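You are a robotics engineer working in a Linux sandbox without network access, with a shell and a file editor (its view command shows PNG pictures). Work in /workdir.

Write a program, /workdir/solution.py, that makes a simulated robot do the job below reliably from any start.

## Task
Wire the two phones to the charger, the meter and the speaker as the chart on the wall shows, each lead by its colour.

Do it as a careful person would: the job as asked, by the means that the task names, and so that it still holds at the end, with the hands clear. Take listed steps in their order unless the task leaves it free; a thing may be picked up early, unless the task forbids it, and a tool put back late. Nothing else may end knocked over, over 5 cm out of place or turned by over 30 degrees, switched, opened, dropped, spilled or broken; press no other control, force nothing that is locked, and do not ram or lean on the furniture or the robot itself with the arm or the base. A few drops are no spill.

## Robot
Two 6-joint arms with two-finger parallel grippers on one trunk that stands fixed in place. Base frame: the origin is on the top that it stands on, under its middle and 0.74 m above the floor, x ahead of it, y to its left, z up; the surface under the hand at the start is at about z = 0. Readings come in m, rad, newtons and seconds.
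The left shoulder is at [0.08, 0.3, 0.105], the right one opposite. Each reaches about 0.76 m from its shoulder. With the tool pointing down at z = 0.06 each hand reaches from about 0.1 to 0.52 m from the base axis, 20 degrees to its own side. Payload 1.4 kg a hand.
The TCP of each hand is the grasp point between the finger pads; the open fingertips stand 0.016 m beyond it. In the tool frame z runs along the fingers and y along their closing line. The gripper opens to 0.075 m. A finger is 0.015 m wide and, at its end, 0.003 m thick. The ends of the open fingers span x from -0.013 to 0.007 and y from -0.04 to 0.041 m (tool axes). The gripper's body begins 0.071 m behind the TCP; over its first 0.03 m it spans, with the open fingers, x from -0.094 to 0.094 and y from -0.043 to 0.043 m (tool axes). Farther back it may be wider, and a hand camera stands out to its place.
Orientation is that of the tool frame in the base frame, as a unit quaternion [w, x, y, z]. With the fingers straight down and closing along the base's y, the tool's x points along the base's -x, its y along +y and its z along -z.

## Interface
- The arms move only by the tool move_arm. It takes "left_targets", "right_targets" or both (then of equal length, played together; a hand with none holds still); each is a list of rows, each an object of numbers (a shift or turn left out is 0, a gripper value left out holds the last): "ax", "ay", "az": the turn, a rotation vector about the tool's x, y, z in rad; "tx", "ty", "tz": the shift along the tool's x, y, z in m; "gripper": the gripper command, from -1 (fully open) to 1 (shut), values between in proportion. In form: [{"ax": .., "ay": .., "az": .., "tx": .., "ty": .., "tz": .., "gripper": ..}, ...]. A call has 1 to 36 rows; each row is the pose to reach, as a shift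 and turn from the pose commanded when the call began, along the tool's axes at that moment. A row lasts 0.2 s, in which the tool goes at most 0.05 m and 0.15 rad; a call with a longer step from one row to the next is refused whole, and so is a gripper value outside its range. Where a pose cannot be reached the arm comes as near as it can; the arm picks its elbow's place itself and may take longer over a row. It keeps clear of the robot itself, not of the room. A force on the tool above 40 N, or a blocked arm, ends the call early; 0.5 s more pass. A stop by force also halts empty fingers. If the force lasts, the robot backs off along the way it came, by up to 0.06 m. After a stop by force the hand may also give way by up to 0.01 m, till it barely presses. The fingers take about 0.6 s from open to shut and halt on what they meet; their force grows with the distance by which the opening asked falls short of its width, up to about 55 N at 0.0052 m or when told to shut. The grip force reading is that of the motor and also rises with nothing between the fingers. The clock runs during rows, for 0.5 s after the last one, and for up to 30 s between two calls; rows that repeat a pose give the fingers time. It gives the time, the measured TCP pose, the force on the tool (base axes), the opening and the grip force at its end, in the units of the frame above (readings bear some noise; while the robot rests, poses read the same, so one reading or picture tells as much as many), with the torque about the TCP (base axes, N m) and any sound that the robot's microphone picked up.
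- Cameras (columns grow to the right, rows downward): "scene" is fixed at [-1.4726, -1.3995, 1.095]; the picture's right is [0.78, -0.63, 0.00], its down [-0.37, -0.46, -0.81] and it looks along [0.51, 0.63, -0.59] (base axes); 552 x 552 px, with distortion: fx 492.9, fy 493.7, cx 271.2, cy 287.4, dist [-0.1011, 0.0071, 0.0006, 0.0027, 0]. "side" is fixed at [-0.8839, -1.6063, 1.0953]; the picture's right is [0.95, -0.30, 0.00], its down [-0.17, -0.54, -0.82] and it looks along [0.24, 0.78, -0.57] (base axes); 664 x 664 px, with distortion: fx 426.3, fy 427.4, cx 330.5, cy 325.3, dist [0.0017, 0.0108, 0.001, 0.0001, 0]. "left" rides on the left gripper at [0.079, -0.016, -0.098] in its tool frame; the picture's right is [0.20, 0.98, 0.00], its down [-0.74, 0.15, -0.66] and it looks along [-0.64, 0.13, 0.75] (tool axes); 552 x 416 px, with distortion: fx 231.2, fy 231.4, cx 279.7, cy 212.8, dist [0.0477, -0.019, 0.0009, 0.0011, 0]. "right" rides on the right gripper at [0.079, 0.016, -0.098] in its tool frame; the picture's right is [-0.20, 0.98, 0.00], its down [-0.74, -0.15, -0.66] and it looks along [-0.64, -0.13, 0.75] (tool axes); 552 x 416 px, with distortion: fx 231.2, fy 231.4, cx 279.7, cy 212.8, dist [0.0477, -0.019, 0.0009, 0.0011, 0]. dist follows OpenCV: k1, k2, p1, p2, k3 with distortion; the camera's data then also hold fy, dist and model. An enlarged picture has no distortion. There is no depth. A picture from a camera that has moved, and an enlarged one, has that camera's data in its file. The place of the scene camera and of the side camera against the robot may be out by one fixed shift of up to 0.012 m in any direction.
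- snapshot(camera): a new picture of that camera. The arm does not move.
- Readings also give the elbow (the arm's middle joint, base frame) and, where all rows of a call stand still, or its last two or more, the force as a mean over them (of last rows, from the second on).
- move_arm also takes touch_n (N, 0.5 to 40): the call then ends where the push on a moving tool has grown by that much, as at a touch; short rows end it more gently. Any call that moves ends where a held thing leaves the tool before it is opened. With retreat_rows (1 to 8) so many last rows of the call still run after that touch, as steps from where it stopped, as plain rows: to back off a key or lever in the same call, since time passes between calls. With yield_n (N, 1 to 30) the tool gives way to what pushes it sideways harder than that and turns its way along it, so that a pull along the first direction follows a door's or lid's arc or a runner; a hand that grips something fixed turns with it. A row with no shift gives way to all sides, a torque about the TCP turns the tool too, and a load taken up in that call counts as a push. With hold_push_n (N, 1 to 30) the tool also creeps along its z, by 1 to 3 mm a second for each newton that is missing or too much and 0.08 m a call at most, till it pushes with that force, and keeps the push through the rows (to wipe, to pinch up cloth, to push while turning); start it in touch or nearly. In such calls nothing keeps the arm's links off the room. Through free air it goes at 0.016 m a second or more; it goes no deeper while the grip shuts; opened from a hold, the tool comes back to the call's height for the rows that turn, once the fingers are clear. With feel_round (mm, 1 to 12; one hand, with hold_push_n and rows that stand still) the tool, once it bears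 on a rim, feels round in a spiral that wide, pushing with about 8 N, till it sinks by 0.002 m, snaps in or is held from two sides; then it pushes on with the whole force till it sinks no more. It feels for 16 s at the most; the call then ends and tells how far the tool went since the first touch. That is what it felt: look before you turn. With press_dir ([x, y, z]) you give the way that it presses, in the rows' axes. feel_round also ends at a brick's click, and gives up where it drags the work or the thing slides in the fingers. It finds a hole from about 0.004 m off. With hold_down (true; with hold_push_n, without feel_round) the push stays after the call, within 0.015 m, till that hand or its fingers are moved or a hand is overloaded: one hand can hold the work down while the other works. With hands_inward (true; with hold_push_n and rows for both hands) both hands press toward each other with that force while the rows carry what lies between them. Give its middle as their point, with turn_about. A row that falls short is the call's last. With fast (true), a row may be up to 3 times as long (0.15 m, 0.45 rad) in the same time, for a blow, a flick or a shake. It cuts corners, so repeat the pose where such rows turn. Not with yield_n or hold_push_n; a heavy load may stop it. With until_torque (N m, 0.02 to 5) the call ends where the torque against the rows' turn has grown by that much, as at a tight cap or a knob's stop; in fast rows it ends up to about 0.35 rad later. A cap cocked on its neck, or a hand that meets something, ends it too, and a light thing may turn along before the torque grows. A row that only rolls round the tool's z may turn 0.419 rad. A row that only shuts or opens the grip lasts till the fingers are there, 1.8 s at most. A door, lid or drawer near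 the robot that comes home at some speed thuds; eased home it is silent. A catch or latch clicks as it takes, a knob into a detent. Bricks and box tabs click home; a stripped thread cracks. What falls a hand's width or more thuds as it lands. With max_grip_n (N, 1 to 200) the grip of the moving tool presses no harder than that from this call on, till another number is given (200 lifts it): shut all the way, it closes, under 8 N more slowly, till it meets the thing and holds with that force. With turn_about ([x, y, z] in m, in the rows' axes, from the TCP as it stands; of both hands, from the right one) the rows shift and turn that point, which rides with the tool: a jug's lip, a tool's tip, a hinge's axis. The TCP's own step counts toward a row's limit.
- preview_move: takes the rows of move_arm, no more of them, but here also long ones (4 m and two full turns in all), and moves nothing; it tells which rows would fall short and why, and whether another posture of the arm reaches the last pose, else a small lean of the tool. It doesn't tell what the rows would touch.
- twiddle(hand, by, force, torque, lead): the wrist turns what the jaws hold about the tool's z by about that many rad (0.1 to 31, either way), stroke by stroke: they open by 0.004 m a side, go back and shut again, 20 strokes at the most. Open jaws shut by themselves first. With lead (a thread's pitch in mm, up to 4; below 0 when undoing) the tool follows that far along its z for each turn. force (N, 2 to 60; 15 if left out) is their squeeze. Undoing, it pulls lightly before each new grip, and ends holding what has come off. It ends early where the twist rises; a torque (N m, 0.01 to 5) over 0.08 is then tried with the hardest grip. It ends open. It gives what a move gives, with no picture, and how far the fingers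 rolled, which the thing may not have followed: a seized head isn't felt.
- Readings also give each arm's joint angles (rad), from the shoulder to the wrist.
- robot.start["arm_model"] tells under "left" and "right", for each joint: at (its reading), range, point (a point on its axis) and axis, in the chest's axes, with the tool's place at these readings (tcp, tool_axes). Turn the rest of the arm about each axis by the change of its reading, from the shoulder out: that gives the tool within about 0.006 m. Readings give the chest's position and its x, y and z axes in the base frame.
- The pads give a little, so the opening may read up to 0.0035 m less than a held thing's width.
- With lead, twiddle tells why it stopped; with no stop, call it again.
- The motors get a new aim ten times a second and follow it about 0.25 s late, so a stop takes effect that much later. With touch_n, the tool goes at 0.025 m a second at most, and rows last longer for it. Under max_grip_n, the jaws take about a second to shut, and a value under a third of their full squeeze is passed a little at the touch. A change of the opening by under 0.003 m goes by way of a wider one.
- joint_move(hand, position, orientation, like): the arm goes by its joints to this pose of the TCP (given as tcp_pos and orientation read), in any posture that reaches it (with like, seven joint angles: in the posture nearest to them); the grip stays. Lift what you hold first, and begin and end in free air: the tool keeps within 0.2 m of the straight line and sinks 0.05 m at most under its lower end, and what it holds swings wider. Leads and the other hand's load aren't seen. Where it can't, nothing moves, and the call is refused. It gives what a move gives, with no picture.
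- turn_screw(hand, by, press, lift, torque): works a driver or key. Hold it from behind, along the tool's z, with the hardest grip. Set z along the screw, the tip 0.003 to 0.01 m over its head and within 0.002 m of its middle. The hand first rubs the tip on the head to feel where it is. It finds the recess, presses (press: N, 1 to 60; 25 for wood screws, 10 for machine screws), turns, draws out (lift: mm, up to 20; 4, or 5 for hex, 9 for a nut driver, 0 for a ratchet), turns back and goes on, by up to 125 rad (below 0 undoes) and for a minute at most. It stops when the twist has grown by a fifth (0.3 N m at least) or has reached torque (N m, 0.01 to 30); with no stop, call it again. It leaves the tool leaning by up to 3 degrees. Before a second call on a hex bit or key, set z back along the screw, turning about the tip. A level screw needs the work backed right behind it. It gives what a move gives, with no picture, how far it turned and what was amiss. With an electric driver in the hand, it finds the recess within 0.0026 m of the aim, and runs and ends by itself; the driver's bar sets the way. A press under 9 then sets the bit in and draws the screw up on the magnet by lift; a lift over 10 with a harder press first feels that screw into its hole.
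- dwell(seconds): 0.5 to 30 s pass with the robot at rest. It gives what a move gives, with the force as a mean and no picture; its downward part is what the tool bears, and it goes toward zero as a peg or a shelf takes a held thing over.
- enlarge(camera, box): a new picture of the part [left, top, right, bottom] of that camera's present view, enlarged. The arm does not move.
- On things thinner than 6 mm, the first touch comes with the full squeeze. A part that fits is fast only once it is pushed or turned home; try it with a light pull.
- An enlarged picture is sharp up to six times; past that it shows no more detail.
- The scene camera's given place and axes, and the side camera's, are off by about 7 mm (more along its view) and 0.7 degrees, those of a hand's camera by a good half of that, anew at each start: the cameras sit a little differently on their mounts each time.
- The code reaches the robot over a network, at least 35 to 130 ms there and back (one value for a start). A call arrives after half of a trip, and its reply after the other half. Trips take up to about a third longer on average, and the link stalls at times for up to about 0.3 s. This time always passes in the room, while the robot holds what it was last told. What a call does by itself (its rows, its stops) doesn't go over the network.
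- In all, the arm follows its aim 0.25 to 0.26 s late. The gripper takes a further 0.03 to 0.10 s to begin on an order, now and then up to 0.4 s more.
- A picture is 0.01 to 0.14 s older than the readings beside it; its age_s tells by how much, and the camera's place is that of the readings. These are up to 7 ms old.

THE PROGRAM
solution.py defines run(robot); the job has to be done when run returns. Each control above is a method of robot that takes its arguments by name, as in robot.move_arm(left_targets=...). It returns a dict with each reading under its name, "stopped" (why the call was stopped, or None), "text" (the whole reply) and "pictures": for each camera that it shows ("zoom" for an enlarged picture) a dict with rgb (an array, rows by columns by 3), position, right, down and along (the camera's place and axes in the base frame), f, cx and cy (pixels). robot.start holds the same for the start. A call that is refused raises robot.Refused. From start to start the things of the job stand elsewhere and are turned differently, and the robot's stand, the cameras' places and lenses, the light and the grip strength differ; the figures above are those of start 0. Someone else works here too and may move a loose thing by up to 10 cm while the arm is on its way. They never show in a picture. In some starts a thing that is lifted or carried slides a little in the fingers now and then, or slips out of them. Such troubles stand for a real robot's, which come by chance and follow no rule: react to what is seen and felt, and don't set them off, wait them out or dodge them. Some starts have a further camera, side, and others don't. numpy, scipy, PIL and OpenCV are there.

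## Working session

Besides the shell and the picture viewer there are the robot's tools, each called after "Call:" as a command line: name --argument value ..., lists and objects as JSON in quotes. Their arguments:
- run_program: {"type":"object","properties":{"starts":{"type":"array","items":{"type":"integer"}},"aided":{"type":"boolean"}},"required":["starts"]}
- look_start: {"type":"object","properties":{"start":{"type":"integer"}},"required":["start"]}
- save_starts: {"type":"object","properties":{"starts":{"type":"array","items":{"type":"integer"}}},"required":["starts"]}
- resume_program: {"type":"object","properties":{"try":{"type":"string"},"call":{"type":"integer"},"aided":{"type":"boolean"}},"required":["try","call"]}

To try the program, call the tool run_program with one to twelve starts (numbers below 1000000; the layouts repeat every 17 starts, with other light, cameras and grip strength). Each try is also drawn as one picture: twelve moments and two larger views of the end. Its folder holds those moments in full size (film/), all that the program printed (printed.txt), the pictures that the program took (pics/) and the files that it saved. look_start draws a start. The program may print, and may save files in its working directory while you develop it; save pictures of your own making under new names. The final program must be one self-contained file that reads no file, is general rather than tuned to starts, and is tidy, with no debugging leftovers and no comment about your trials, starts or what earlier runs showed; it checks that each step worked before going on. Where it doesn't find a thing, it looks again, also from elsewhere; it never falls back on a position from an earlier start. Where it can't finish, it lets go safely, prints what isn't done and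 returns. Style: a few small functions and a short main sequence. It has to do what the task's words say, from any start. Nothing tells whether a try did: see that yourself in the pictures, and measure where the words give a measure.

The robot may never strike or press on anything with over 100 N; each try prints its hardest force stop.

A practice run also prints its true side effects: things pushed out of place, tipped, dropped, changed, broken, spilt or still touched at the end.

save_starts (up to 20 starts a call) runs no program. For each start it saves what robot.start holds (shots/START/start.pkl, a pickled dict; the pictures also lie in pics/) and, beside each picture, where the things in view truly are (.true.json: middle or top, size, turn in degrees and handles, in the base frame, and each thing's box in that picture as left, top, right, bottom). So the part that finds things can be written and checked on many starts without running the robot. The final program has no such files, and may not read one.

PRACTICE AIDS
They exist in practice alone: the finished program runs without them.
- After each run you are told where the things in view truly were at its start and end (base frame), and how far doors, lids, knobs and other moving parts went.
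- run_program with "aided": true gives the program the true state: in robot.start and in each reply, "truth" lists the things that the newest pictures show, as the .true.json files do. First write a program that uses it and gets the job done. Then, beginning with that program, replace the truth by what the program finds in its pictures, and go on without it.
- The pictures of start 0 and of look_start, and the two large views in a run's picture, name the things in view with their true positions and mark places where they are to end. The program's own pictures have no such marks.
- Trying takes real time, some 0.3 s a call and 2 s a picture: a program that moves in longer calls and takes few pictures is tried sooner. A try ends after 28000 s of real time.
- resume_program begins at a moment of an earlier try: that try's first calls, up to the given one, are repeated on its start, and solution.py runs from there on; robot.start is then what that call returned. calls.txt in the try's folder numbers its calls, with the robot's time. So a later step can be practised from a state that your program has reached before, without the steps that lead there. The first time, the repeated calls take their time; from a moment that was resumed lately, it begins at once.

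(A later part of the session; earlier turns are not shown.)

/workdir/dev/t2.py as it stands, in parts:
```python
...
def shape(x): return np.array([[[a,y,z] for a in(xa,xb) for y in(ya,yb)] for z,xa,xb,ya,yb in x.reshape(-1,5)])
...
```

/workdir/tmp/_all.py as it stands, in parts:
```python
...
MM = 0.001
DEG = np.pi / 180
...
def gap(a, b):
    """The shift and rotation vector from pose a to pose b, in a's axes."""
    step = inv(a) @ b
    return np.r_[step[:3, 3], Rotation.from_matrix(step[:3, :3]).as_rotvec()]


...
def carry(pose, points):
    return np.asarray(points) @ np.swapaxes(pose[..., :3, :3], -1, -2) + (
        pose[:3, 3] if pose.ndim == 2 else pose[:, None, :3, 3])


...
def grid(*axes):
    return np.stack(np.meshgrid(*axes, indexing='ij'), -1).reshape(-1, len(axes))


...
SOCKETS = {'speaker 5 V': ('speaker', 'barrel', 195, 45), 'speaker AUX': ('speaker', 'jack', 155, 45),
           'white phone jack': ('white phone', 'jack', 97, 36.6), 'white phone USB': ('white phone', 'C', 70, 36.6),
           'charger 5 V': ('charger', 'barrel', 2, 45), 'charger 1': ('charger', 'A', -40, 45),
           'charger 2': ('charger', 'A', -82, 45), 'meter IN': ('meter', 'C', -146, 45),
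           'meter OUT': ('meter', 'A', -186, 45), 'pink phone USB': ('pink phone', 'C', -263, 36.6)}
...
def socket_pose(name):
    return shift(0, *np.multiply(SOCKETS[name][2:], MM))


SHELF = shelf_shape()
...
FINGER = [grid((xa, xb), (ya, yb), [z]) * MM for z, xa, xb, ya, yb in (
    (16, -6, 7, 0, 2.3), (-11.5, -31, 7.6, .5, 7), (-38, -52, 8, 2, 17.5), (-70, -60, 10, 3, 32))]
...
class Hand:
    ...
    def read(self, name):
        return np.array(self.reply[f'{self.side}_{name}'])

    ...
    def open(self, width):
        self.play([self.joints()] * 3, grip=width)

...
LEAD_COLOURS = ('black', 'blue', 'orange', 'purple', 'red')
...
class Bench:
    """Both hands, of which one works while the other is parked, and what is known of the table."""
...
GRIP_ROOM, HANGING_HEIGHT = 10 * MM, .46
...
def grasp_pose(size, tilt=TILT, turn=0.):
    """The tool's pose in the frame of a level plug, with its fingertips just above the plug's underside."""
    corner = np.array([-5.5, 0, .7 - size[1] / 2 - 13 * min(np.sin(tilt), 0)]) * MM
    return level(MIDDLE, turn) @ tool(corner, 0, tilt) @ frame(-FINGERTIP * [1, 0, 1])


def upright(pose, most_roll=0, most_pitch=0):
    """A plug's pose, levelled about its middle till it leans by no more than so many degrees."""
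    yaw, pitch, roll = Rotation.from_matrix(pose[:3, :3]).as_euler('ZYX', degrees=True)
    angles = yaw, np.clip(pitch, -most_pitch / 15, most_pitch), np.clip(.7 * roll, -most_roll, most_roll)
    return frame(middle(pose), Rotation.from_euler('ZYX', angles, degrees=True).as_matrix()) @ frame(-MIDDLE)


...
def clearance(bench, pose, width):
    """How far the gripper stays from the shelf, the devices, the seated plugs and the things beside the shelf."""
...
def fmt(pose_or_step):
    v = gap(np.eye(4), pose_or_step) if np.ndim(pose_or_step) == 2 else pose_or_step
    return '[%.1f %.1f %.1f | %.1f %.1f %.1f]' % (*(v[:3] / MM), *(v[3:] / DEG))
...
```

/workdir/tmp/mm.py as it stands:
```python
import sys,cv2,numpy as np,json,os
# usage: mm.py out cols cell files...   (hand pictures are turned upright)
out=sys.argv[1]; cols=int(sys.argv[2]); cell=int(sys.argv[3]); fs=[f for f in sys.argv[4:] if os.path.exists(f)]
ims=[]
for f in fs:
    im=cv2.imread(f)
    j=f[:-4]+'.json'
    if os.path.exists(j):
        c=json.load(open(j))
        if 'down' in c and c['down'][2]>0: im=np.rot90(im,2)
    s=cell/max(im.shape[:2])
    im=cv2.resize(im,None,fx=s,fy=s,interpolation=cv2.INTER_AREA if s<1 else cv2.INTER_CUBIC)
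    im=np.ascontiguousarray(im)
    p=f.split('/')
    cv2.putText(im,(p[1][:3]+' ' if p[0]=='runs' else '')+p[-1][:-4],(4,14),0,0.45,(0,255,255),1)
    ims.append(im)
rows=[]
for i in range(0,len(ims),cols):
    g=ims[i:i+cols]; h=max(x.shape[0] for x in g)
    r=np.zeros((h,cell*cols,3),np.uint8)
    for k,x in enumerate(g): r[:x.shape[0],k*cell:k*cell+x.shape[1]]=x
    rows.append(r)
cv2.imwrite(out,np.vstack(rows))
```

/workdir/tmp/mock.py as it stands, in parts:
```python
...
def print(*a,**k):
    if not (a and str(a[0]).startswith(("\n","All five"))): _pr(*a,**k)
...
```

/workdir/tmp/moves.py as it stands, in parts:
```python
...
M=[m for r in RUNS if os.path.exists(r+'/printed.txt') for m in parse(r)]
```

```bash
cd /workdir; cat > tmp/q2.py <<'EOF'
exec(open('/workdir/tmp/moves.py').read())
class B:
    def __init__(s,seated): s.seated=seated
    seated_boxes=Bench.seated_boxes
def dist(points,boxes):
    if not len(boxes): return 1
    boxes=np.array(boxes); points=points[:,None]
    return np.maximum(boxes[:, 0] - points, points - boxes[:, 1]).max(2).min()
def wedge(width):
    cuts=np.vstack([np.linspace(a,b,7) for a,b in zip(FINGER,FINGER[1:])])
    return np.vstack([grid(np.linspace(c[0,0],c[3,0],9),np.linspace(-1,1,7)*(width/2+c[3,1]),[c[0,2]]) for c in cuts])
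body = grid(np.linspace(-94, 94, 19), np.linspace(-45,45,9), (-71, -100)) * MM
for m in M:
    g=upright(m['pose'])@grasp_pose(m['size'],m['tilt'],m['turn']); w=max(m['size'])*MM+GRIP_ROOM
    g2=upright(m['pose'],14,30)@grasp_pose(m['size'],m['tilt'],m['turn'])
    m['old']=clearance(B(m['seated']),g,w)/MM
    m['f']=dist(carry(g2,wedge(w)),SHELF.solids)/MM; m['b']=dist(carry(g2,body),SHELF.solids)/MM
    m['p']=dist(carry(g2,wedge(w)),[b-[[.009,0,0],[0,0,0]] for b in B(m['seated']).seated_boxes()])/MM
    m['c']=dist(carry(g2,wedge(w)),[carry(socket_pose(n),np.array([[-65,-2,-10],[-35,2,2]])*MM) for n in m['seated']])/MM
    m['z']=(g2[:3,:3]@m['miss'][:3])[2] if 'miss' in m else 0
for m in M:
    if min(m['old'],m['f'],m['b'],m['p'],m['c'])<4 or m['z']<-6.6: print(m['run'],m['n'],m['side'][0],m['colour'],m['size'][0],fmt(m['pose']),round(m['tilt']/DEG),round(m['turn']),'old %.0f fin %.0f body %.0f plug %.0f cab %.0f | z %.0f'%tuple(min(m[k],99) for k in ('old','f','b','p','c','z')),m['res'][:20])
EOF
python3 tmp/q2.py
```

```text
028_start48 70 l black 10 [-43.9 202.0 5.1 | -2.4 6.3 58.5] 22 0 old 5 fin -1 body 1 plug 99 cab 99 | z -23 !the fingers do not 
028_start93 301 r red 11 [-14.9 -101.6 4.8 | 0.8 -0.6 52.9] 40 0 old 2 fin 1 body 13 plug 3 cab 8 | z -7 P
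029_start19 43 l orange 16 [-45.6 95.4 4.9 | -1.4 0.4 6.4] 22 0 old 19 fin 29 body 16 plug 99 cab 99 | z -8 P
029_start19 70 l black 10 [-51.3 210.8 4.9 | -3.5 -1.1 -25.5] 22 0 old 18 fin 26 body 15 plug 99 cab 99 | z -7 P
029_start28 285 l blue 16 [-70.0 -12.1 3.3 | 1.1 0.4 -36.9] 40 0 old 32 fin 56 body 52 plug 24 cab 3 | z -1 S
031_start109 70 l black 10 [-42.9 114.5 6.3 | 2.3 1.6 45.3] 22 0 old 19 fin 19 body 15 plug 99 cab 99 | z -8 P
031_start109 353 l purple 16 [-62.0 29.3 4.9 | -0.1 0.8 14.4] 22 0 old 16 fin 39 body 38 plug 9 cab 1 | z 0 !another lead lies a
031_start67 160 l black 10 [-49.1 205.7 5.6 | -1.8 -0.4 -33.1] 22 0 old 16 fin 19 body 13 plug 99 cab 99 | z -14 !the fingers do not 
035_start172 70 l black 10 [-51.1 210.5 5.0 | -2.5 -0.7 -25.3] 22 0 old 18 fin 26 body 14 plug 99 cab 99 | z -8 P
035_start177 363 l purple 16 [-14.9 -16.5 4.8 | 0.6 1.1 -13.0] 40 0 old -3 fin 15 body 34 plug -4 cab -2 | z 3 POPP
035_start177 390 r blue 13 [-62.8 -239.5 3.7 | -1.7 0.9 -2.8] 22 0 old 41 fin 43 body 37 plug 44 cab 44 | z -7 P
035_start177 630 l red 11 [-8.3 -38.1 5.2 | -7.5 14.2 -48.8] 40 0 old -4 fin -14 body 9 plug -4 cab 2 | z 0 !stopped in row 7 (l
035_start177 638 l red 11 [-8.2 -37.4 3.9 | -6.1 15.5 -47.5] 40 0 old -4 fin -15 body 9 plug -4 cab 2 | z -27 !the fingers do not 
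035_start177 649 l red 4 [-59.7 20.5 2.0 | 0.0 0.0 -30.0] 5 0 old 5 fin 10 body 20 plug -0 cab -2 | z -8 P
035_start177 662 l red 11 [-28.4 167.2 8.0 | 48.8 17.4 39.1] 40 0 old 0 fin 7 body 14 plug -3 cab -2 | z -30 !the fingers do not 
035_start177 673 l red 11 [-30.5 168.4 8.4 | 28.8 11.9 42.7] 40 0 old -1 fin 6 body 12 plug -3 cab -2 | z -17 P
035_start177 687 l red 11 [-75.7 81.4 12.8 | 3.7 20.1 38.8] 40 0 old 39 fin 36 body 39 plug 20 cab 1 | z 0 !one red plug is no 
035_start177 770 l red 11 [-67.6 77.6 5.5 | -4.7 0.3 48.0] 40 0 old 29 fin 52 body 49 plug 23 cab 1 | z 0 !one red plug is no 
035_start177 777 l red 11 [-73.1 82.8 13.3 | 2.1 -0.2 49.6] 40 0 old 34 fin 56 body 53 plug 27 cab 2 | z 0 !one red plug is no 
035_start177 784 l red 11 [-73.2 82.7 13.6 | 1.4 -0.9 49.8] 40 0 old 34 fin 56 body 53 plug 27 cab 2 | z 0 !one red plug is no 
035_start177 791 l red 11 [-74.2 83.1 14.4 | 1.1 -1.4 49.4] 40 0 old 35 fin 58 body 54 plug 29 cab 3 | z 0 !one red plug is no 
035_start177 798 l red 11 [-74.7 83.4 14.7 | 1.1 -2.4 49.8] 40 0 old 35 fin 59 body 55 plug 30 cab 4 | z 0 !one red plug is no 
035_start177 805 l red 11 [-74.5 83.2 14.9 | 1.3 -0.9 49.1] 40 0 old 36 fin 58 body 55 plug 29 cab 3 | z 0 !one red plug is no 
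035_start177 812 l red 11 [-73.5 83.3 13.3 | -2.9 -3.8 48.5] 40 0 old 35 fin 60 body 57 plug 30 cab 3 | z 0 !one red plug is no 
035_start177 819 l red 11 [-74.8 83.5 15.0 | 0.3 -1.6 49.0] 40 0 old 36 fin 59 body 55 plug 30 cab 4 | z 0 !one red plug is no 
035_start177 826 l red 11 [-74.3 83.5 15.0 | 0.4 -1.8 49.0] 40 0 old 35 fin 59 body 55 plug 30 cab 4 | z 0 !one red plug is no 
035_start177 833 l red 11 [-74.7 83.4 14.7 | 1.1 -1.1 48.9] 40 0 old 36 fin 59 body 55 plug 29 cab 4 | z 0 !one red plug is no 
035_start178 381 r blue 13 [-28.1 -285.4 3.1 | -0.2 1.0 8.2] 40 0 old 11 fin 29 body 47 plug 2 cab 2 | z -3 P
035_start182 519 l blue 13 [-76.6 -155.5 3.7 | 4.0 11.4 -32.3] 40 0 old 42 fin 52 body 46 plug 23 cab 3 | z 0 !another lead lies a
035_start182 540 l blue 13 [-51.6 -192.4 1.4 | 13.6 24.5 -52.6] 40 0 old 13 fin 11 body 26 plug -3 cab -1 | z -6 !one blue plug has s
035_start183 70 l black 10 [-52.1 203.2 5.1 | -2.8 -0.4 -32.7] 22 0 old 14 fin 21 body 14 plug 99 cab 99 | z -9 P
035_start184 70 l black 10 [-44.1 200.2 5.5 | -1.7 6.4 58.1] 22 0 old 6 fin -2 body 1 plug 99 cab 99 | z -24 !the fingers do not 
035_start186 267 l red 11 [-17.4 -128.9 6.2 | 0.0 0.1 18.3] 40 0 old 17 fin 17 body 33 plug 11 cab 5 | z -7 P
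```

```bash
cd /workdir; cat >> tmp/q2.py <<'EOF'
print()
for m in sorted(M,key=lambda m:m['b']):
    if m['b']<31 and 'miss' in m and '177' not in m['run']:
        g2=upright(m['pose'],14,30)@grasp_pose(m['size'],m['tilt'],m['turn'])
        P=carry(g2,body); boxes=SHELF.solids; d=np.maximum(boxes[:, 0] - P[:,None], P[:,None] - boxes[:, 1]); i,j=np.unravel_index(d.max(2).argmin(),d.shape[:2])
        print(m['run'],m['n'],m['side'][0],m['colour'],fmt(m['pose']),round(m['tilt']/DEG),'fin %.0f body %.0f | z %.0f'%tuple(min(m[k],99) for k in ('f','b','z')),(body[i]/MM).round(),j,(d[i,j]/MM).round())
EOF
python3 tmp/q2.py | sed -n '/^$/,$p'; R=runs; python3 tmp/mm.py tmp/m.jpg 3 460 $R/035_start184/d068_over.jpg $R/035_start184/d072_examine.jpg $R/035_start184/d076_shut.jpg $R/031_start67/d166_shut.jpg $R/035_start183/d076_shut.jpg $R/035_start172/d076_shut.jpg
```

```text
028_start48 70 l black [-43.9 202.0 5.1 | -2.4 6.3 58.5] 22 fin -1 body 1 | z -23 [-52. -45. -71.] 1 [ -2. -25.   1.]
035_start184 70 l black [-44.1 200.2 5.5 | -1.7 6.4 58.1] 22 fin -2 body 1 | z -24 [-52. -45. -71.] 1 [ -2. -28.   1.]
028_start93 301 r red [-14.9 -101.6 4.8 | 0.8 -0.6 52.9] 40 fin 1 body 13 | z -7 [-21. -45. -71.] 4 [ 13. -35.  11.]
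031_start67 160 l black [-49.1 205.7 5.6 | -1.8 -0.4 -33.1] 22 fin 19 body 13 | z -14 [-73.  34. -71.] 1 [13.  8. 11.]
035_start183 70 l black [-52.1 203.2 5.1 | -2.8 -0.4 -32.7] 22 fin 21 body 14 | z -9 [-84.  45. -71.] 1 [ 1. 12. 14.]
035_start172 70 l black [-51.1 210.5 5.0 | -2.5 -0.7 -25.3] 22 fin 26 body 14 | z -8 [-84.  22. -71.] 1 [14.  5. 14.]
029_start19 70 l black [-51.3 210.8 4.9 | -3.5 -1.1 -25.5] 22 fin 26 body 15 | z -7 [-84.  22. -71.] 1 [15.  7. 14.]
031_start109 70 l black [-42.9 114.5 6.3 | 2.3 1.6 45.3] 22 fin 19 body 15 | z -8 [-84. -22. -71.] 1 [ 2. 14. 15.]
031_start61 73 l black [-43.1 252.4 5.2 | 0.3 -1.7 6.3] 22 fin 27 body 16 | z -2 [-84. -45. -71.] 1 [10. -5. 16.]
029_start19 43 l orange [-45.6 95.4 4.9 | -1.4 0.4 6.4] 22 fin 29 body 16 | z -8 [-84.  22. -71.] 1 [16. 11. 14.]
031_start67 172 l black [-78.1 160.8 4.0 | -1.7 -0.2 -33.2] 22 fin 47 body 19 | z -2 [-94.  45. -71.] 1 [ 19. -38.  17.]
030_start49 343 l red [-57.3 287.4 7.8 | 23.1 6.7 32.4] 40 fin 39 body 19 | z -2 [-94. -45. -71.] 1 [16. 11. 19.]
029_start28 359 l purple [-54.5 -132.4 3.0 | -1.5 0.4 -65.7] 22 fin 15 body 21 | z -1 [-31.  45. -71.] 3 [20. -3. 21.]
034_start67 43 l black [-78.4 160.8 4.9 | -0.2 -1.2 -33.2] 22 fin 49 body 21 | z -2 [-94.  45. -71.] 1 [ 21. -40.  19.]
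030_start30 200 l red [-49.7 -37.4 5.2 | 0.5 0.6 -63.5] 22 fin 15 body 21 | z -4 [-21.  45. -71.] 3 [ 21. -18.  19.]
035_start186 43 l black [-79.0 161.1 6.1 | 1.3 -1.2 -33.5] 22 fin 50 body 22 | z -0 [-94.  45. -71.] 1 [ 22. -40.  21.]
035_start183 188 l red [-52.8 -38.0 5.2 | 5.2 6.6 -59.7] 22 fin 14 body 23 | z -1 [-21.  45. -71.] 3 [ 23. -27.  22.]
030_start30 70 l black [-81.4 158.3 4.7 | 0.3 -1.6 -32.7] 22 fin 52 body 25 | z -1 [-94.  45. -71.] 1 [ 25. -40.  20.]
035_start182 540 l blue [-51.6 -192.4 1.4 | 13.6 24.5 -52.6] 40 fin 11 body 26 | z -6 [-21.  45. -71.] 4 [ 24. -33.  26.]
030_start43 43 l orange [-34.9 50.6 3.5 | -1.3 0.2 16.9] 22 fin 12 body 26 | z -3 [-94.  45. -71.] 1 [ 8. 26. 17.]
031_start23 70 l black [-64.0 262.0 4.8 | -0.1 -2.5 -1.0] 22 fin 48 body 27 | z -2 [-94. -22. -71.] 1 [27. 23. 20.]
031_start61 350 r purple [-30.6 -166.1 4.1 | -0.6 0.0 15.0] 22 fin 9 body 27 | z -4 [-42. -45. -71.] 4 [26.  4. 27.]
028_start93 210 l black [-65.5 216.6 4.4 | 0.1 -2.9 -0.7] 22 fin 49 body 28 | z -2 [-94.  22. -71.] 1 [28. 23. 19.]
034_start67 150 r purple [-28.1 -160.1 3.5 | -2.0 0.3 8.6] 22 fin 9 body 28 | z -4 [-42. -45. -71.] 4 [28. -4. 27.]
035_start186 140 r purple [-27.7 -160.3 2.8 | -4.5 0.3 8.6] 22 fin 9 body 28 | z -4 [-42. -45. -71.] 4 [28. -7. 28.]
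031_start67 42 r purple [-28.1 -160.0 3.8 | -1.5 0.2 8.6] 22 fin 9 body 28 | z -5 [-42. -45. -71.] 4 [28. -3. 27.]
035_start178 181 l black [-66.3 216.8 5.5 | -0.1 -2.4 -0.7] 22 fin 50 body 29 | z -2 [-94.  22. -71.] 1 [29. 23. 20.]
031_start51 70 l black [-68.4 230.0 4.8 | -1.6 -2.1 -12.4] 22 fin 47 body 29 | z -2 [-94.  11. -71.] 1 [29. 19. 19.]
034_start49 187 l black [-104.5 193.3 2.0 | 0.0 0.0 60.0] 5 fin 52 body 29 | z -1 [-94. -45. -71.] 1 [29. 20. -5.]
029_start28 318 l blue [-62.1 142.5 3.7 | -0.6 5.9 36.5] 40 fin 45 body 30 | z -1 [-94. -45. -71.] 1 [23. 20. 30.]
035_start170 70 l black [-68.9 230.4 5.2 | -1.4 -2.0 -12.4] 22 fin 47 body 30 | z -2 [-94.  11. -71.] 1 [30. 19. 20.]
030_start38 43 l orange [-78.7 117.4 4.7 | 0.2 1.3 16.0] 22 fin 51 body 30 | z -1 [-94. -22. -71.] 1 [30. 27. 18.]
029_start22 357 r purple [-40.0 -192.8 3.5 | -0.9 0.3 12.8] 22 fin 19 body 31 | z -3 [-52. -34. -71.] 4 [30. 17. 31.]
031_start51 165 r red [-38.7 -65.5 5.5 | -0.1 0.0 17.9] 22 fin 16 body 31 | z -4 [-52. -22. -71.] 3 [ 29. -16.  31.]
030_start49 384 r blue [-50.2 -268.4 3.5 | 1.7 0.7 -29.7] 22 fin 25 body 31 | z -2 [-52.  45. -71.] 4 [25. 27. 31.]
035_start178 285 l red [-70.8 -20.8 4.4 | -0.3 0.2 60.2] 22 fin 31 body 31 | z -4 [-52. -45. -71.] 3 [ 31. -61.  30.]
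```

View /workdir/tmp/m.jpg

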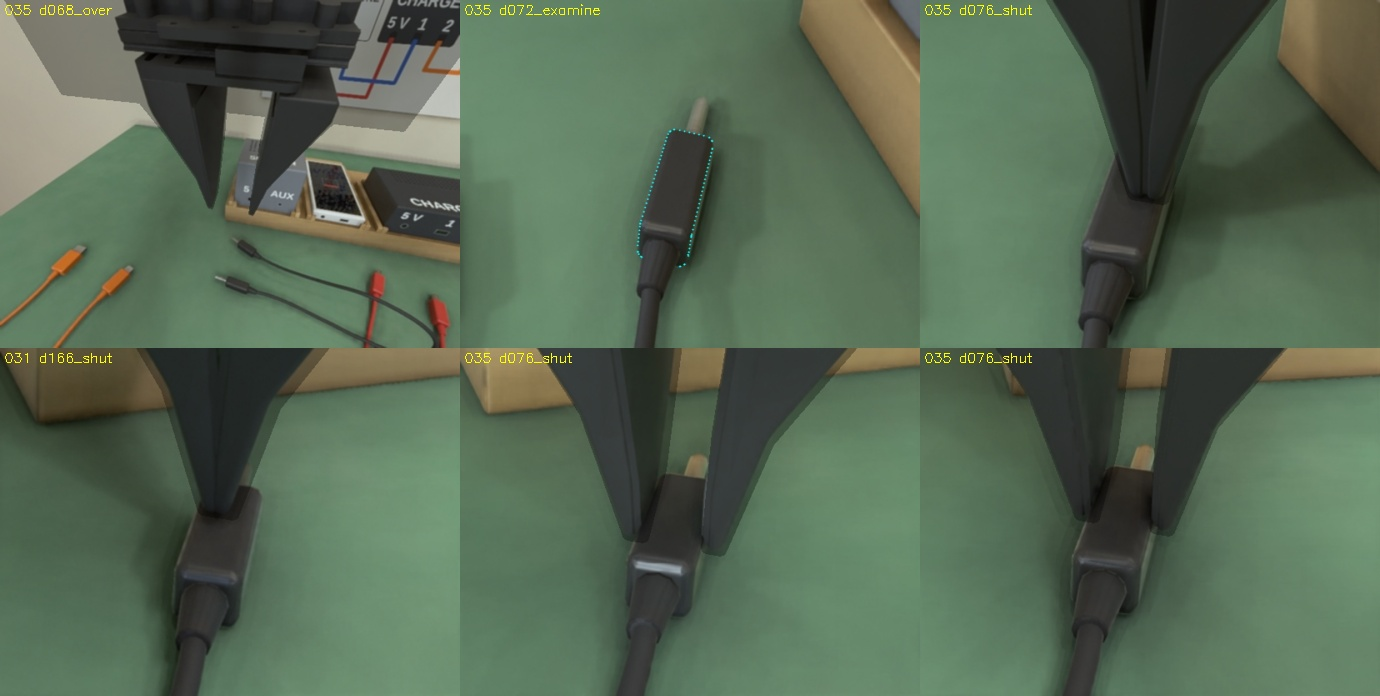

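```bash
cd /workdir; cat > tmp/q3.py <<'EOF'
exec(open('/workdir/tmp/moves.py').read())
COL=dict(zip(SOCKETS,('red','black','black','blue','red','blue','orange','orange','purple','purple')))
import itertools
tot=0;bad=0
for (run,c),ms in itertools.groupby(M,key=lambda m:(m['run'],m['colour'])):
    ms=list(ms); tot+=1
    if '177' in run or '182' in run: continue
    res=[m['res'] for m in ms]
    if res in (['P'],['P','S','S']): continue
    bad+=1; print(run,c)
    for m in ms:
        v=gap(np.eye(4),m['pose']); e=Rotation.from_matrix(m['pose'][:3,:3]).as_euler('ZYX',degrees=True)
        print('   ',m['n'],m['side'][0],SOCKETS[m['socket']][2],m['size'],(v[:2]/MM).round().astype(int),e.round().astype(int),round(m['tilt']/DEG),round(m['turn']),'LIFT%s'%m['laid'][2:].astype(int) if 'laid' in m else 'dir' if m['direct'] else '',m['put'][[0,1,3]].astype(int) if 'put' in m else '',m['res'][:22])
print(tot,bad)
EOF
python3 tmp/q3.py
```

```text
028_start35 blue
    169 r 70 (13, 8) [-109 -268] [18  1  0] 22 0 LIFT[-70] [-130    0    0] P
    189 l -40 (16, 9) [-118  -40] [-12   0   0] 40 0 dir  S
    218 l 70 (13, 8) [-68  32] [20  1 -1] 40 0 dir  !another lead lies acr
    225 l 70 (4, 4) [-131   10] [20  0  0] 5 0  [-140   10   40] P
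    238 l 70 (13, 8) [-134   40] [58  6 -3] 40 0 dir  S
028_start37 blue
    274 r 70 (13, 8) [-154 -208] [23  2 -2] 22 0 LIFT[-30] [-160   20    0] P
    293 r -40 (16, 9) [-140  -16] [-7  1  0] 40 0 dir  S
    323 l 70 (13, 8) [-103   56] [42  2 -3] 40 0 dir  !another lead lies acr
    330 l 70 (4, 4) [-154   10] [40  0  0] 5 0  [-140   10   40] P
    343 l 70 (13, 8) [-134   39] [60  3 -3] 22 0  [-130   10    0] P
    357 l 70 (13, 8) [-97  34] [36  3 -1] 40 0 dir  S
028_start48 black
    70 l 97 (10, 10) [-44 202] [59  6  1] 22 0   !the fingers do not cl
    82 l 155 (10, 10) [-100  209] [83  1  4] 22 0 LIFT[100] [-120  180    0] P
    101 l 97 (10, 10) [-121  123] [-37  -1  -2] 40 0 dir [-120  130    0] !one black plug has sh
    118 l 97 (10, 10) [-108  131] [ 2  0 -1] 40 0 dir  S
    147 l 155 (10, 10) [-75 198] [47  0  3] 40 0 dir  S
028_start93 purple
    42 r -263 (13, 8) [ -81 -193] [-22   0   0] 22 0 LIFT[-210] [-120 -260    0] P
    61 r -263 (13, 8) [-107 -255] [24  2 -2] 22 0 LIFT[-150] [ -80 -240    0] P
    80 r -186 (16, 9) [ -94 -158] [30  3  0] 40 0 dir  S
    115 r -263 (13, 8) [ -45 -246] [ 3  1 -1] 40 0 dir  S
029_start22 blue
    253 r 70 (13, 8) [-144 -218] [-2  1 -2] 22 0 LIFT[-10] [-180   40    0] P
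    272 r -40 (16, 9) [-150    3] [-3  1  1] 40 0 dir  S
    301 r 70 (13, 8) [-134   69] [60  1  1] 40 0 dir [-130   10    0] !one blue plug has shi
    317 r 70 (13, 8) [-100   32] [38  2 -2] 40 0 dir  S
030_start30 black
    70 l 97 (10, 10) [-81 158] [-33  -1   1] 22 0 LIFT[190] [-170   50    0] P
    89 l 97 (10, 10) [-120  168] [17  0 -2] 22 0 LIFT[190] [-170   50    0] P
    108 l 97 (10, 10) [-157   56] [-42   1   0] 40 0 dir  S
    143 l 155 (10, 10) [-140  175] [83  2  0] 22 0  [-120  190    0] P
    157 l 155 (10, 10) [-95 204] [41 -1 -8] 40 0 dir  S
030_start30 blue
    286 r 70 (13, 8) [ -92 -240] [-13   0   1] 22 0 LIFT[-30] [-160   20    0] P
    305 r -40 (16, 9) [-139  -10] [-3  1 -1] 40 0 dir  S
    337 l 70 (13, 8) [-108   57] [44  2 -2] 40 0 dir  !another lead lies acr
    344 l 70 (4, 4) [-158    7] [40  0  0] 5 0  [-140   10   40] P
    357 l 70 (13, 8) [-140   39] [66  6 -3] 22 0  [-190   40    0] P
    371 l 70 (13, 8) [-168   61] [ 44   5 -10] 40 0 dir  S
030_start49 black
    85 l 155 (10, 10) [-90 233] [72  0  0] 22 0   !one black plug is no 
    106 l 155 (4, 4) [-108  178] [60  0  0] 5 0  [-120  230   40] P
    126 l 155 (10, 10) [-111  237] [37 -1 -1] 22 0 LIFT[70] [-120  150    0] P
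    145 l 155 (10, 10) [-104  149] [-11   0  -3] 40 0 dir  S
    178 l 97 (10, 10) [-95  62] [-34  -2   2] 40 0 dir  S
030_start49 red
    223 l 2 (11, 11) [-97 -85] [-11   1   0] 22 0 LIFT[60] [-120    0    0] P
    243 l 2 (11, 11) [-106    4] [12  0 -1] 22 0 LIFT[60] [-120  -40    0] P
    262 l 2 (11, 11) [-132  -63] [-40   6  44] 22 0   !the fingers do not cl
    275 r 195 (11, 11) [-187   81] [101   1   0] 22 0 LIFT[40] [-120  130   40] P
    296 l 195 (11, 11) [-102  133] [6 3 6] 40 0 dir  S
    327 l 2 (11, 11) [-177   38] [-122    2   -3] 40 0 dir [-80 270   0] !one red plug has shif
    343 l 2 (11, 11) [-57 287] [33  0 24] 40 0 dir  S
030_start49 blue
    384 r 70 (13, 8) [ -50 -268] [-30   1   1] 22 0 LIFT[-10] [-160   40    0] P
    403 r -40 (16, 9) [-136    5] [-6  2  0] 40 0 dir  S
    436 r 70 (13, 8) [-111   66] [47  3 -2] 40 0 dir  !another lead lies acr
    443 l 70 (4, 4) [-174    3] [50  0  0] 5 0  [-130   10   40] P
    457 r 70 (13, 8) [-126   54] [55  3 -3] 40 0 dir [-180   50    0] !one blue plug has shi
    474 r 70 (13, 8) [-153   68] [47  4 -3] 40 0 dir  S
031_start109 purple
    353 l -186 (16, 9) [-62  29] [14  1  0] 22 0   !another lead lies acr
    362 l -263 (4, 4) [-130   14] [10  0  0] 5 0  [-110  -20    0] P
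    377 l -186 (16, 9) [-91 -21] [-9  2  0] 22 0 LIFT[310] [-120  390    0] P
031_start114 red
    250 l 195 (11, 11) [-62  61] [-19   1   0] 22 0 LIFT[90] [-80 240   0] P
    269 l 195 (11, 11) [-66 242] [1 1 0] 40 0 dir  S
    302 l 2 (11, 11) [-76  96] [-30   2  -3] 40 0 dir [-100   60    0] P
    316 l 2 (11, 11) [-81  50] [-38   1   0] 40 0 dir  S
031_start114 orange
    454 l -82 (16, 9) [-108  391] [ 0  0 -1] 22 0 LIFT[-140] [-120  -60    0] P
    473 l -82 (16, 9) [-107  -57] [0 0 0] 40 0 dir  S
    510 l -146 (13, 8) [-106 -199] [-60   0   1] 40 0 dir [ -80 -140    0] P
    524 l -146 (13, 8) [-106 -200] [-60   1   2] 40 0 dir  S
031_start51 purple
    473 l -186 (16, 9) [-66 412] [17  1 -2] 22 0 LIFT[-160] [-200  -50    0] P
    493 r -263 (13, 8) [-164 -168] [-24   1  -1] 22 0 LIFT[-210] [-120 -290    0] P
    512 r -186 (16, 9) [-109 -223] [18  1 -1] 40 0 dir  S
    543 r -263 (13, 8) [ -89 -301] [-35   1   1] 40 0 dir  S
031_start67 black
    160 l 155 (10, 10) [-49 206] [-33  -1  -2] 22 0   !the fingers do not cl
    172 l 97 (10, 10) [-78 161] [-33  -1  -2] 22 0 LIFT[180] [-120  100    0] P
    191 l 155 (10, 10) [-115  165] [19 -1  0] 40 0 dir  S
    224 l 97 (10, 10) [-76  74] [-23  -1   0] 40 0 dir  S
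034_start49 black
    103 l 155 (10, 10) [-92 232] [70 -1  1] 22 0   !one black plug is no 
    153 l 155 (10, 10) [-90 232] [66  5  1] 22 0   !one black plug is no 
    187 l 155 (4, 4) [-104  193] [60  0  0] 5 0  [-120  220   40] P
    206 l 155 (10, 10) [-105  230] [35 -2  0] 22 0 LIFT[70] [-120  150    0] P
    225 l 155 (10, 10) [-108  152] [-8 -1 -3] 40 0 dir  S
    261 l 97 (10, 10) [-96  60] [-35  -2   1] 40 0 dir  S
034_start67 black
    43 l 97 (10, 10) [-78 161] [-33  -1   0] 22 0 LIFT[180] [-110  120    0] P
    62 l 155 (10, 10) [-112  164] [19  0 -1] 40 0 dir  S
    94 l 97 (10, 10) [-57  95] [-7 -2  0] 40 0 dir [-80 -20   0] P
    108 l 97 (10, 10) [-64 -27] [-37   1  -3] 40 0 dir  S
035_start170 purple
    356 l -263 (13, 8) [-151  -46] [14  1 -1] 22 0   !one purple plug is no
    367 l -186 (16, 9) [-163  -34] [ 4  0 -1] 22 0 LIFT[310] [-120  390    0] P
035_start170 purple
    484 l -263 (13, 8) [-109  310] [-19   1  -2] 22 0 LIFT[-40] [-130 -110    0] P
    504 r -186 (16, 9) [-180  -51] [31  1 -2] 22 0 LIFT[-270] [-120 -210    0] P
    523 r -186 (16, 9) [-102 -214] [-14   0   1] 40 0 dir  S
    557 r -263 (13, 8) [ -95 -285] [-39   2   2] 40 0 dir  S
035_start171 black
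    70 l 155 (10, 10) [-166  195] [-11  -1   0] -10 0 LIFT[80] [-120  160    0] P
    89 l 155 (10, 10) [-104  161] [-10  -2  -2] 40 0 dir  S
    121 l 97 (10, 10) [-74  79] [-24  -1   0] 40 0 dir [-120   80    0] !the black plug does n
    227 l 97 (10, 10) [-93  64] [-36  -1  -2] 40 0 dir  S
035_start171 red
    270 l 195 (11, 11) [-93  -2] [-10   0   0] 22 0 LIFT[50] [-110  140    0] P
    289 l 195 (11, 11) [-95 140] [-4  3  0] 40 0 dir  S
    323 l 2 (11, 11) [-107   47] [-47   0   1] 40 0 dir [-110  130    0] P
    337 l 2 (11, 11) [-85 112] [-23   2   0] 40 0 dir  S
035_start172 blue
    257 l -40 (16, 9) [-152 -287] [-12   1   0] 22 0 LIFT[10] [-110  -50    0] P
    277 l -40 (16, 9) [-96 -45] [13  3 -1] 40 0 dir  S
    311 l 70 (13, 8) [-89  43] [36  1 -1] 40 0 dir  !another lead lies acr
    318 l 70 (4, 4) [-151   -1] [40  0  0] 5 0  [-140   10   40] P
    331 l 70 (13, 8) [-126   37] [46  3 -2] 40 0 dir  S
035_start175 black
    43 l 97 (10, 10) [-85 127] [-25  -2   0] 22 0 LIFT[180] [-130  120    0] P
    62 l 155 (10, 10) [-116  158] [ 9 -1  0] 40 0 dir  S
    92 l 97 (10, 10) [-80  97] [-8 -2 -1] 40 0 dir [-150  100    0] P
    106 l 97 (10, 10) [-121   81] [-38   0  -3] 40 0 dir  S
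035_start175 orange
    466 l -146 (13, 8) [-108  313] [ 5  0 -1] 22 0 LIFT[-40] [-130 -110    0] P
    486 r -82 (16, 9) [-170  -58] [37  1 -1] 40 0 dir  !one orange plug is no
    494 r -146 (13, 8) [-117 -105] [19  4  0] 40 0 dir  S
    553 r -82 (16, 9) [-154  -32] [79  0 -2] 40 0 dir  S
035_start178 purple
    42 r -263 (13, 8) [ -81 -194] [-22   1   1] 22 0 LIFT[-210] [-120 -260    0] P
    61 r -263 (13, 8) [-106 -254] [36  4 -2] 22 0 LIFT[-150] [ -80 -240    0] P
    80 r -186 (16, 9) [ -96 -159] [22  5  0] 40 0 dir  S
    112 r -263 (13, 8) [ -42 -250] [3 1 0] 40 0 dir  S
035_start183 black
    70 l 155 (10, 10) [-52 203] [-33  -1  -3] 22 0 LIFT[250] [-80 350   0] P
    97 l 155 (10, 10) [-67 351] [-3  1  1] 22 0 LIFT[70] [-140  160    0] P
    116 l 97 (10, 10) [-137   66] [-26   0   0] 40 0 dir  S
    150 l 155 (10, 10) [-97 194] [34 -1 -1] 40 0 dir  S
035_start183 red
    188 l 2 (11, 11) [-53 -38] [-60   8   1] 22 0 LIFT[60] [-130  -20    0] P
    208 l 2 (11, 11) [-118  -16] [10  0  0] 40 0 dir  S
    238 l 195 (11, 11) [-131   91] [53  1 -1] 40 0 dir [-80  60   0] !one red plug has shif
    254 l 195 (11, 11) [-93 133] [53  1  0] 40 0 dir  S
035_start184 black
    70 l 97 (10, 10) [-44 200] [58  6  2] 22 0   !the fingers do not cl
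    82 l 155 (10, 10) [-97 207] [81  1  5] 22 0 LIFT[100] [-120  180    0] P
    101 l 155 (10, 10) [-95 172] [-17  -2  -2] 40 0 dir  S
    133 l 97 (10, 10) [-109   87] [-47  -1  -1] 40 0 dir  S
035_start184 red
    171 l 2 (11, 11) [-69 -22] [-19   0   0] 22 0 LIFT[150] [-140   40    0] P
    191 l 195 (11, 11) [-95 124] [ 5  4 -1] 40 0 dir  S
    223 l 2 (11, 11) [-118   35] [-56   1   0] 40 0 dir [-100  140    0] P
    237 l 2 (11, 11) [-74 125] [-17   2   0] 40 0 dir  S
197 29
```

```bash
cd /workdir; awk -F'[][]' '$2>=121 && $2<=262' runs/035_start171/printed.txt | grep -E "held|aim|push|!\[|SEATED|width" | cut -c1-140; R=runs/035_start171; python3 tmp/mm.py tmp/m.jpg 4 345 $R/d1[2-9]*held.jpg $R/d2[0-4]*held.jpg
```

```text
[126]  width 9.299999999999999 (10, 10) 18.8
[130]  held [-1.4 0.2 1.3 | -0.1 -1.1 -0.1] 0.4
[134]  aim [-1.4 0.4 -0.0 | 0.2 0.5 -0.2]
[136]   push 0 [1.4 0.2 -0.9 | 0.0 0.0 0.0] [-0.8  0.  -0.5] 
[138]   push 2 [4.2 0.2 -1.6 | 0.0 0.0 0.0] [-2.6 -0.8 -1.6] 
[140]   push 4.5 [6.9 0.1 -1.6 | 0.0 0.0 0.0] [-4.   0.8 -1.5] 
[142]   push 7 [7.8 0.1 -1.6 | 0.0 0.0 0.0] [-6.5 -0.2 -0.8] 
[144]   push 10 [8.2 0.2 -1.5 | 0.0 0.0 0.0] [-8.4  1.  -0.1] 
[146]   push 13 [9.2 0.1 -1.6 | 0.0 0.0 0.0] [-11.6   0.2  -0.6] 
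  ![147] stopped in row 5 (left hand): the arm was blocked; the commanded pose is now the measured one
[148]   push 16 [8.0 0.2 -1.4 | 0.0 0.0 0.0] [ 2.1 -0.4 -0.2] 
  ![149] stopped in row 9 (left hand): the arm was blocked; the commanded pose is now the measured one
[150]   push 20 [8.5 0.2 -1.3 | 0.0 0.0 0.0] [-0.6 -0.7 -1.6] 
[152]   push 0 [7.6 0.3 1.0 | 0.0 0.0 0.0] [ 5.7 -1.2 -3.5] 
[154]   push -4 [-24.6 6.6 -13.3 | 0.0 0.0 0.0] [1.3 0.3 0. ] 
[157]  held [-2.6 0.2 1.5 | -0.2 -1.1 -0.1] 0.48
[161]  aim [-0.6 0.3 1.1 | 0.4 0.5 0.1]
[163]  aim [-1.6 0.1 -1.7 | 0.0 0.1 -0.2]
[165]  aim [1.0 -0.3 1.5 | -0.2 -0.3 0.3]
[167]  aim [0.2 0.1 -0.3 | 0.3 -0.1 -0.4]
[169]   push 0 [0.4 0.4 -0.8 | 0.0 0.0 0.0] [-0.8 -0.3  0. ] 
[171]   push 2 [2.8 0.1 -1.5 | 0.0 0.0 0.0] [-1.8 -0.2 -0.4] 
[173]   push 4.5 [4.1 0.2 -1.4 | 0.0 0.0 0.0] [-4.2  0.4 -0.9] 
[175]   push 7 [6.6 0.1 -1.2 | 0.0 0.0 0.0] [-6.6  0.4 -1.2] 
[177]   push 10 [7.3 0.2 -1.2 | 0.0 0.0 0.0] [-10.8   0.1  -0.3] 
[179]   push 13 [7.6 0.2 -1.2 | 0.0 0.0 0.0] [-14.1   0.1  -2.9] 
  ![180] stopped in row 5 (left hand): the arm was blocked; the commanded pose is now the measured one
[181]   push 16 [6.6 0.2 -1.1 | 0.0 0.0 0.0] [ 0.9 -0.8 -0.3] 
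  ![182] stopped in row 5 (left hand): the arm was blocked; the commanded pose is now the measured one
[183]   push 20 [7.4 0.2 -0.3 | 0.0 0.0 0.0] [ 0.2  0.8 -2.6] 
[185]   push 0 [6.8 0.3 0.1 | 0.0 0.0 0.0] [ 6.2 -1.4 -4.9] 
[187]   push -4 [-21.7 5.0 -14.4 | 0.0 0.0 0.0] [ 2.9 -0.1 -0.2] 
[190]  held [-1.6 0.2 1.3 | -0.0 -1.1 -0.1] 0.4
[194]  aim [-0.5 1.3 0.9 | 0.1 0.1 -0.0]
[196]  aim [-0.3 -0.1 -0.9 | 0.1 0.4 0.1]
[198]  aim [-0.0 0.3 0.3 | 0.1 -0.3 -0.1]
[200]   push 0 [0.6 -0.6 -0.8 | 0.0 0.0 0.0] [-0.2  0.2 -0.1] 
[202]   push 2 [3.5 0.2 -0.6 | 0.0 0.0 0.0] [-0.5 -0.1 -1. ] 
[204]   push 4.5 [4.8 0.1 -1.6 | 0.0 0.0 0.0] [-3.7 -0.1 -1.1] 
[206]   push 7 [7.6 0.1 -1.1 | 0.0 0.0 0.0] [-6.4  0.5 -1.4] 
[208]   push 10 [8.3 0.1 -1.2 | 0.0 0.0 0.0] [-10.3   0.3  -1.7] 
[210]   push 13 [8.8 0.1 -1.4 | 0.0 0.0 0.0] [-12.3  -0.4  -1.3] 
  ![211] stopped in row 5 (left hand): the arm was blocked; the commanded pose is now the measured one
[212]   push 16 [7.7 0.2 -1.3 | 0.0 0.0 0.0] [ 1.2 -1.2 -0.7] 
  ![213] stopped in row 5 (left hand): the arm was blocked; the commanded pose is now the measured one
[214]   push 20 [8.2 0.2 -1.1 | 0.0 0.0 0.0] [-0.3  0.1 -0.8] 
[216]   push 0 [7.9 0.3 -0.8 | 0.0 0.0 0.0] [ 7.6 -1.3 -4.9] 
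[218]   push -4 [-26.7 6.4 -16.2 | 0.0 0.0 0.0] [ 0.5 -0.4 -0.9] 
[232]  width 9.0 (10, 10) 21.6
[236]  held [-2.1 0.1 -0.5 | -0.1 0.3 -0.0] 0.88
[240]  aim [-1.2 0.4 0.7 | 0.2 0.0 0.4]
[242]  aim [-1.4 -0.0 -0.9 | -0.0 0.2 0.1]
[244]  aim [1.2 -0.5 0.5 | 0.3 -0.2 0.1]
[246]   push 0 [1.6 0.1 1.0 | 0.0 0.0 0.0] [-1.2  1.3  0.6] 
[248]   push 2 [3.2 0.0 0.9 | 0.0 0.0 0.0] [-2.6  0.2  0.2] 
[250]   push 4.5 [6.9 0.1 1.1 | 0.0 0.0 0.0] [-1.7 -0.2 -0.2] 
[252]   push 7 [8.5 0.1 1.1 | 0.0 0.0 0.0] [-8.5  0.9  0.1] 
  ![253] heard: snap
[254]   push 10 [13.0 0.1 1.3 | 0.0 0.0 0.0] [-8.9 -0.4 -0.5] snap
[256] SEATED white phone jack
```

View /workdir/tmp/m.jpg

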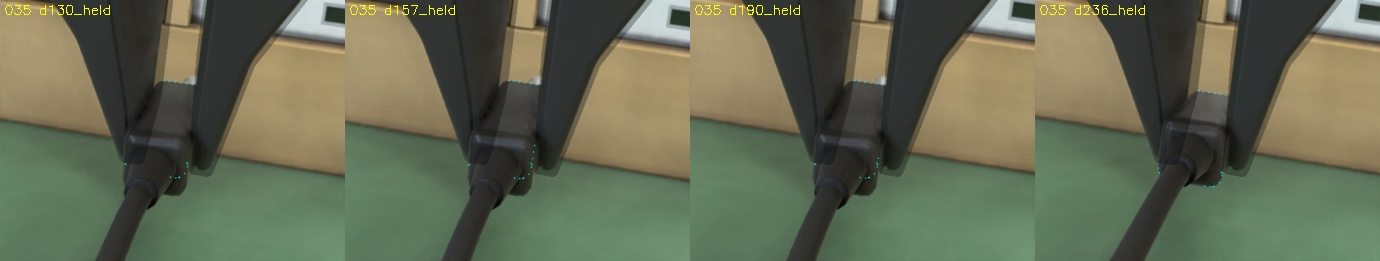

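```bash
cd /workdir; cat > tmp/q4.py <<'EOF'
exec(open('/workdir/tmp/moves.py').read())
for a,b in zip(M,M[1:]): a['len']=b['n']-a['n'] if a['run']==b['run'] else 0
for c in LEAD_COLOURS:
    s=[m['held'][6] for m in M if 'held' in m and m['colour']==c]; print(c,len(s),np.percentile(s,[0,3,10,25,50]))
for m in M:
    if 'held' in m and (m['held'][6]<.6 or m.get('len',0)>52): print(m['run'],m['n'],m['side'][0],m['colour'],m['socket'],m['held'],m.get('len'),m['res'])
EOF
python3 tmp/q4.py
```

```text
black 64 [0.39 0.51 0.6  0.76 0.85]
blue 70 [0.28 0.63 0.72 0.82 0.91]
orange 64 [0.64 0.75 0.81 0.91 0.95]
purple 64 [0.62 0.75 0.77 0.81 0.89]
red 66 [0.25 0.67 0.77 0.84 0.91]
028_start37 118 l black white phone jack [-1.4  -0.    1.5   0.   -3.6   0.    0.86] 64 S
028_start48 101 l black white phone jack [-3.4   0.3   0.   -0.1   0.6  -0.3   0.39] 17 !one black plug has shifted in the fingerP
028_start48 118 l black white phone jack [-3.8   0.4   0.4  -0.2   0.5  -0.3   0.54] 29 S
028_start93 115 r purple pink phone USB [-0.    0.2  -3.3   0.1  -1.6   0.4   0.86] 68 S
028_start93 447 l blue white phone USB [ 0.9  0.4 -1.9 -0.1 -1.6  1.2  0.8] 66 S
031_start109 122 l black white phone jack [-3.3   0.1   0.1  -0.    0.1  -0.2   0.58] 46 S
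031_start109 523 l purple meter OUT [-1.    0.   -1.4   0.3  -1.4  -0.6   0.92] 58 S
034_start49 412 r blue white phone USB [ 3.1  -0.   -1.2   0.5  -2.4   0.2   0.55] 30 S
034_start67 108 l black white phone jack [-1.    0.1   0.2  -0.1   0.3  -0.1   0.59] 42 S
035_start170 119 l black speaker AUX [-3.9   0.3   0.3  -0.2  -0.2  -0.2   0.52] 40 S
035_start171 121 l black white phone jack [-1.4  0.2  1.3 -0.1 -1.1 -0.1  0.4] 106 !the black plug does not go into white phP
035_start174 388 r purple meter OUT [ 0.1   0.1  -1.7   0.1  -1.7   0.4   0.89] 61 S
035_start175 62 l black speaker AUX [-4.3   0.5   0.6  -0.4   0.4  -0.3   0.57] 30 S
035_start175 494 r orange meter IN [ 1.1   0.1   0.5  -0.   -2.8   0.2   0.83] 59 S
035_start177 522 r purple meter OUT [ 0.6  0.2 -0.7  0.  -1.   0.8  0.9] 53 S
035_start177 575 r purple pink phone USB [-1.4   0.1  -2.6  -0.3  -1.3   0.3   0.78] 55 S
035_start182 540 l blue white phone USB [-1.3   0.5  -4.1  -0.    3.1   0.3   0.28] 26 !one blue plug has shifted in the fingersP
035_start182 623 l red speaker 5 V [-1.9   0.1  -0.1  -0.   -3.7  -0.7   0.89] 56 S
035_start183 238 l red speaker 5 V [-2.9   0.3   1.5   0.   -4.2  -0.3   0.25] 16 !one red plug has shifted in the fingersP
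```

```bash
cd /workdir; R=runs; python3 tmp/mm.py tmp/m.jpg 4 345 $R/035_start170/d35[3-9]*.jpg $R/035_start170/d36[0-9]*.jpg $R/035_start175/d48[4-9]*.jpg $R/035_start175/d49[0-4]*.jpg; grep -E "^\[(358|359|488|489)\]" $R/035_start170/printed.txt $R/035_start175/printed.txt | grep examine | cut -c1-160
```

```text
runs/035_start170/printed.txt:[359]   examine purple (13, 8) 0 0 [-165.1 -33.7 4.3 | -0.8 0.1 4.1] 86 0.56
runs/035_start170/printed.txt:[359]   examine purple (13, 8) 0 22 [-167.8 -36.4 6.6 | 2.0 23.2 7.9] 85 0.38
runs/035_start170/printed.txt:[359]   examine purple (13, 8) 30 5 [-165.6 -34.3 6.2 | 30.5 2.3 4.1] 87 0.47
runs/035_start170/printed.txt:[359]   examine purple (13, 8) -30 5 [-165.3 -34.2 6.8 | -28.6 1.4 5.5] 81 0.46
runs/035_start175/printed.txt:[488]   examine orange (16, 9) 0 0 [-172.1 -54.8 4.3 | -0.7 2.5 37.8] 95 0.62
runs/035_start175/printed.txt:[488]   examine orange (16, 9) 0 22 [-170.7 -53.2 6.0 | -7.6 18.5 35.9] 96 0.36
runs/035_start175/printed.txt:[488]   examine orange (16, 9) 30 5 [-169.3 -52.4 7.1 | 32.7 13.7 35.8] 90 0.38
runs/035_start175/printed.txt:[488]   examine orange (16, 9) -30 5 [-169.6 -52.3 6.1 | -29.1 -7.8 37.4] 94 0.35
```

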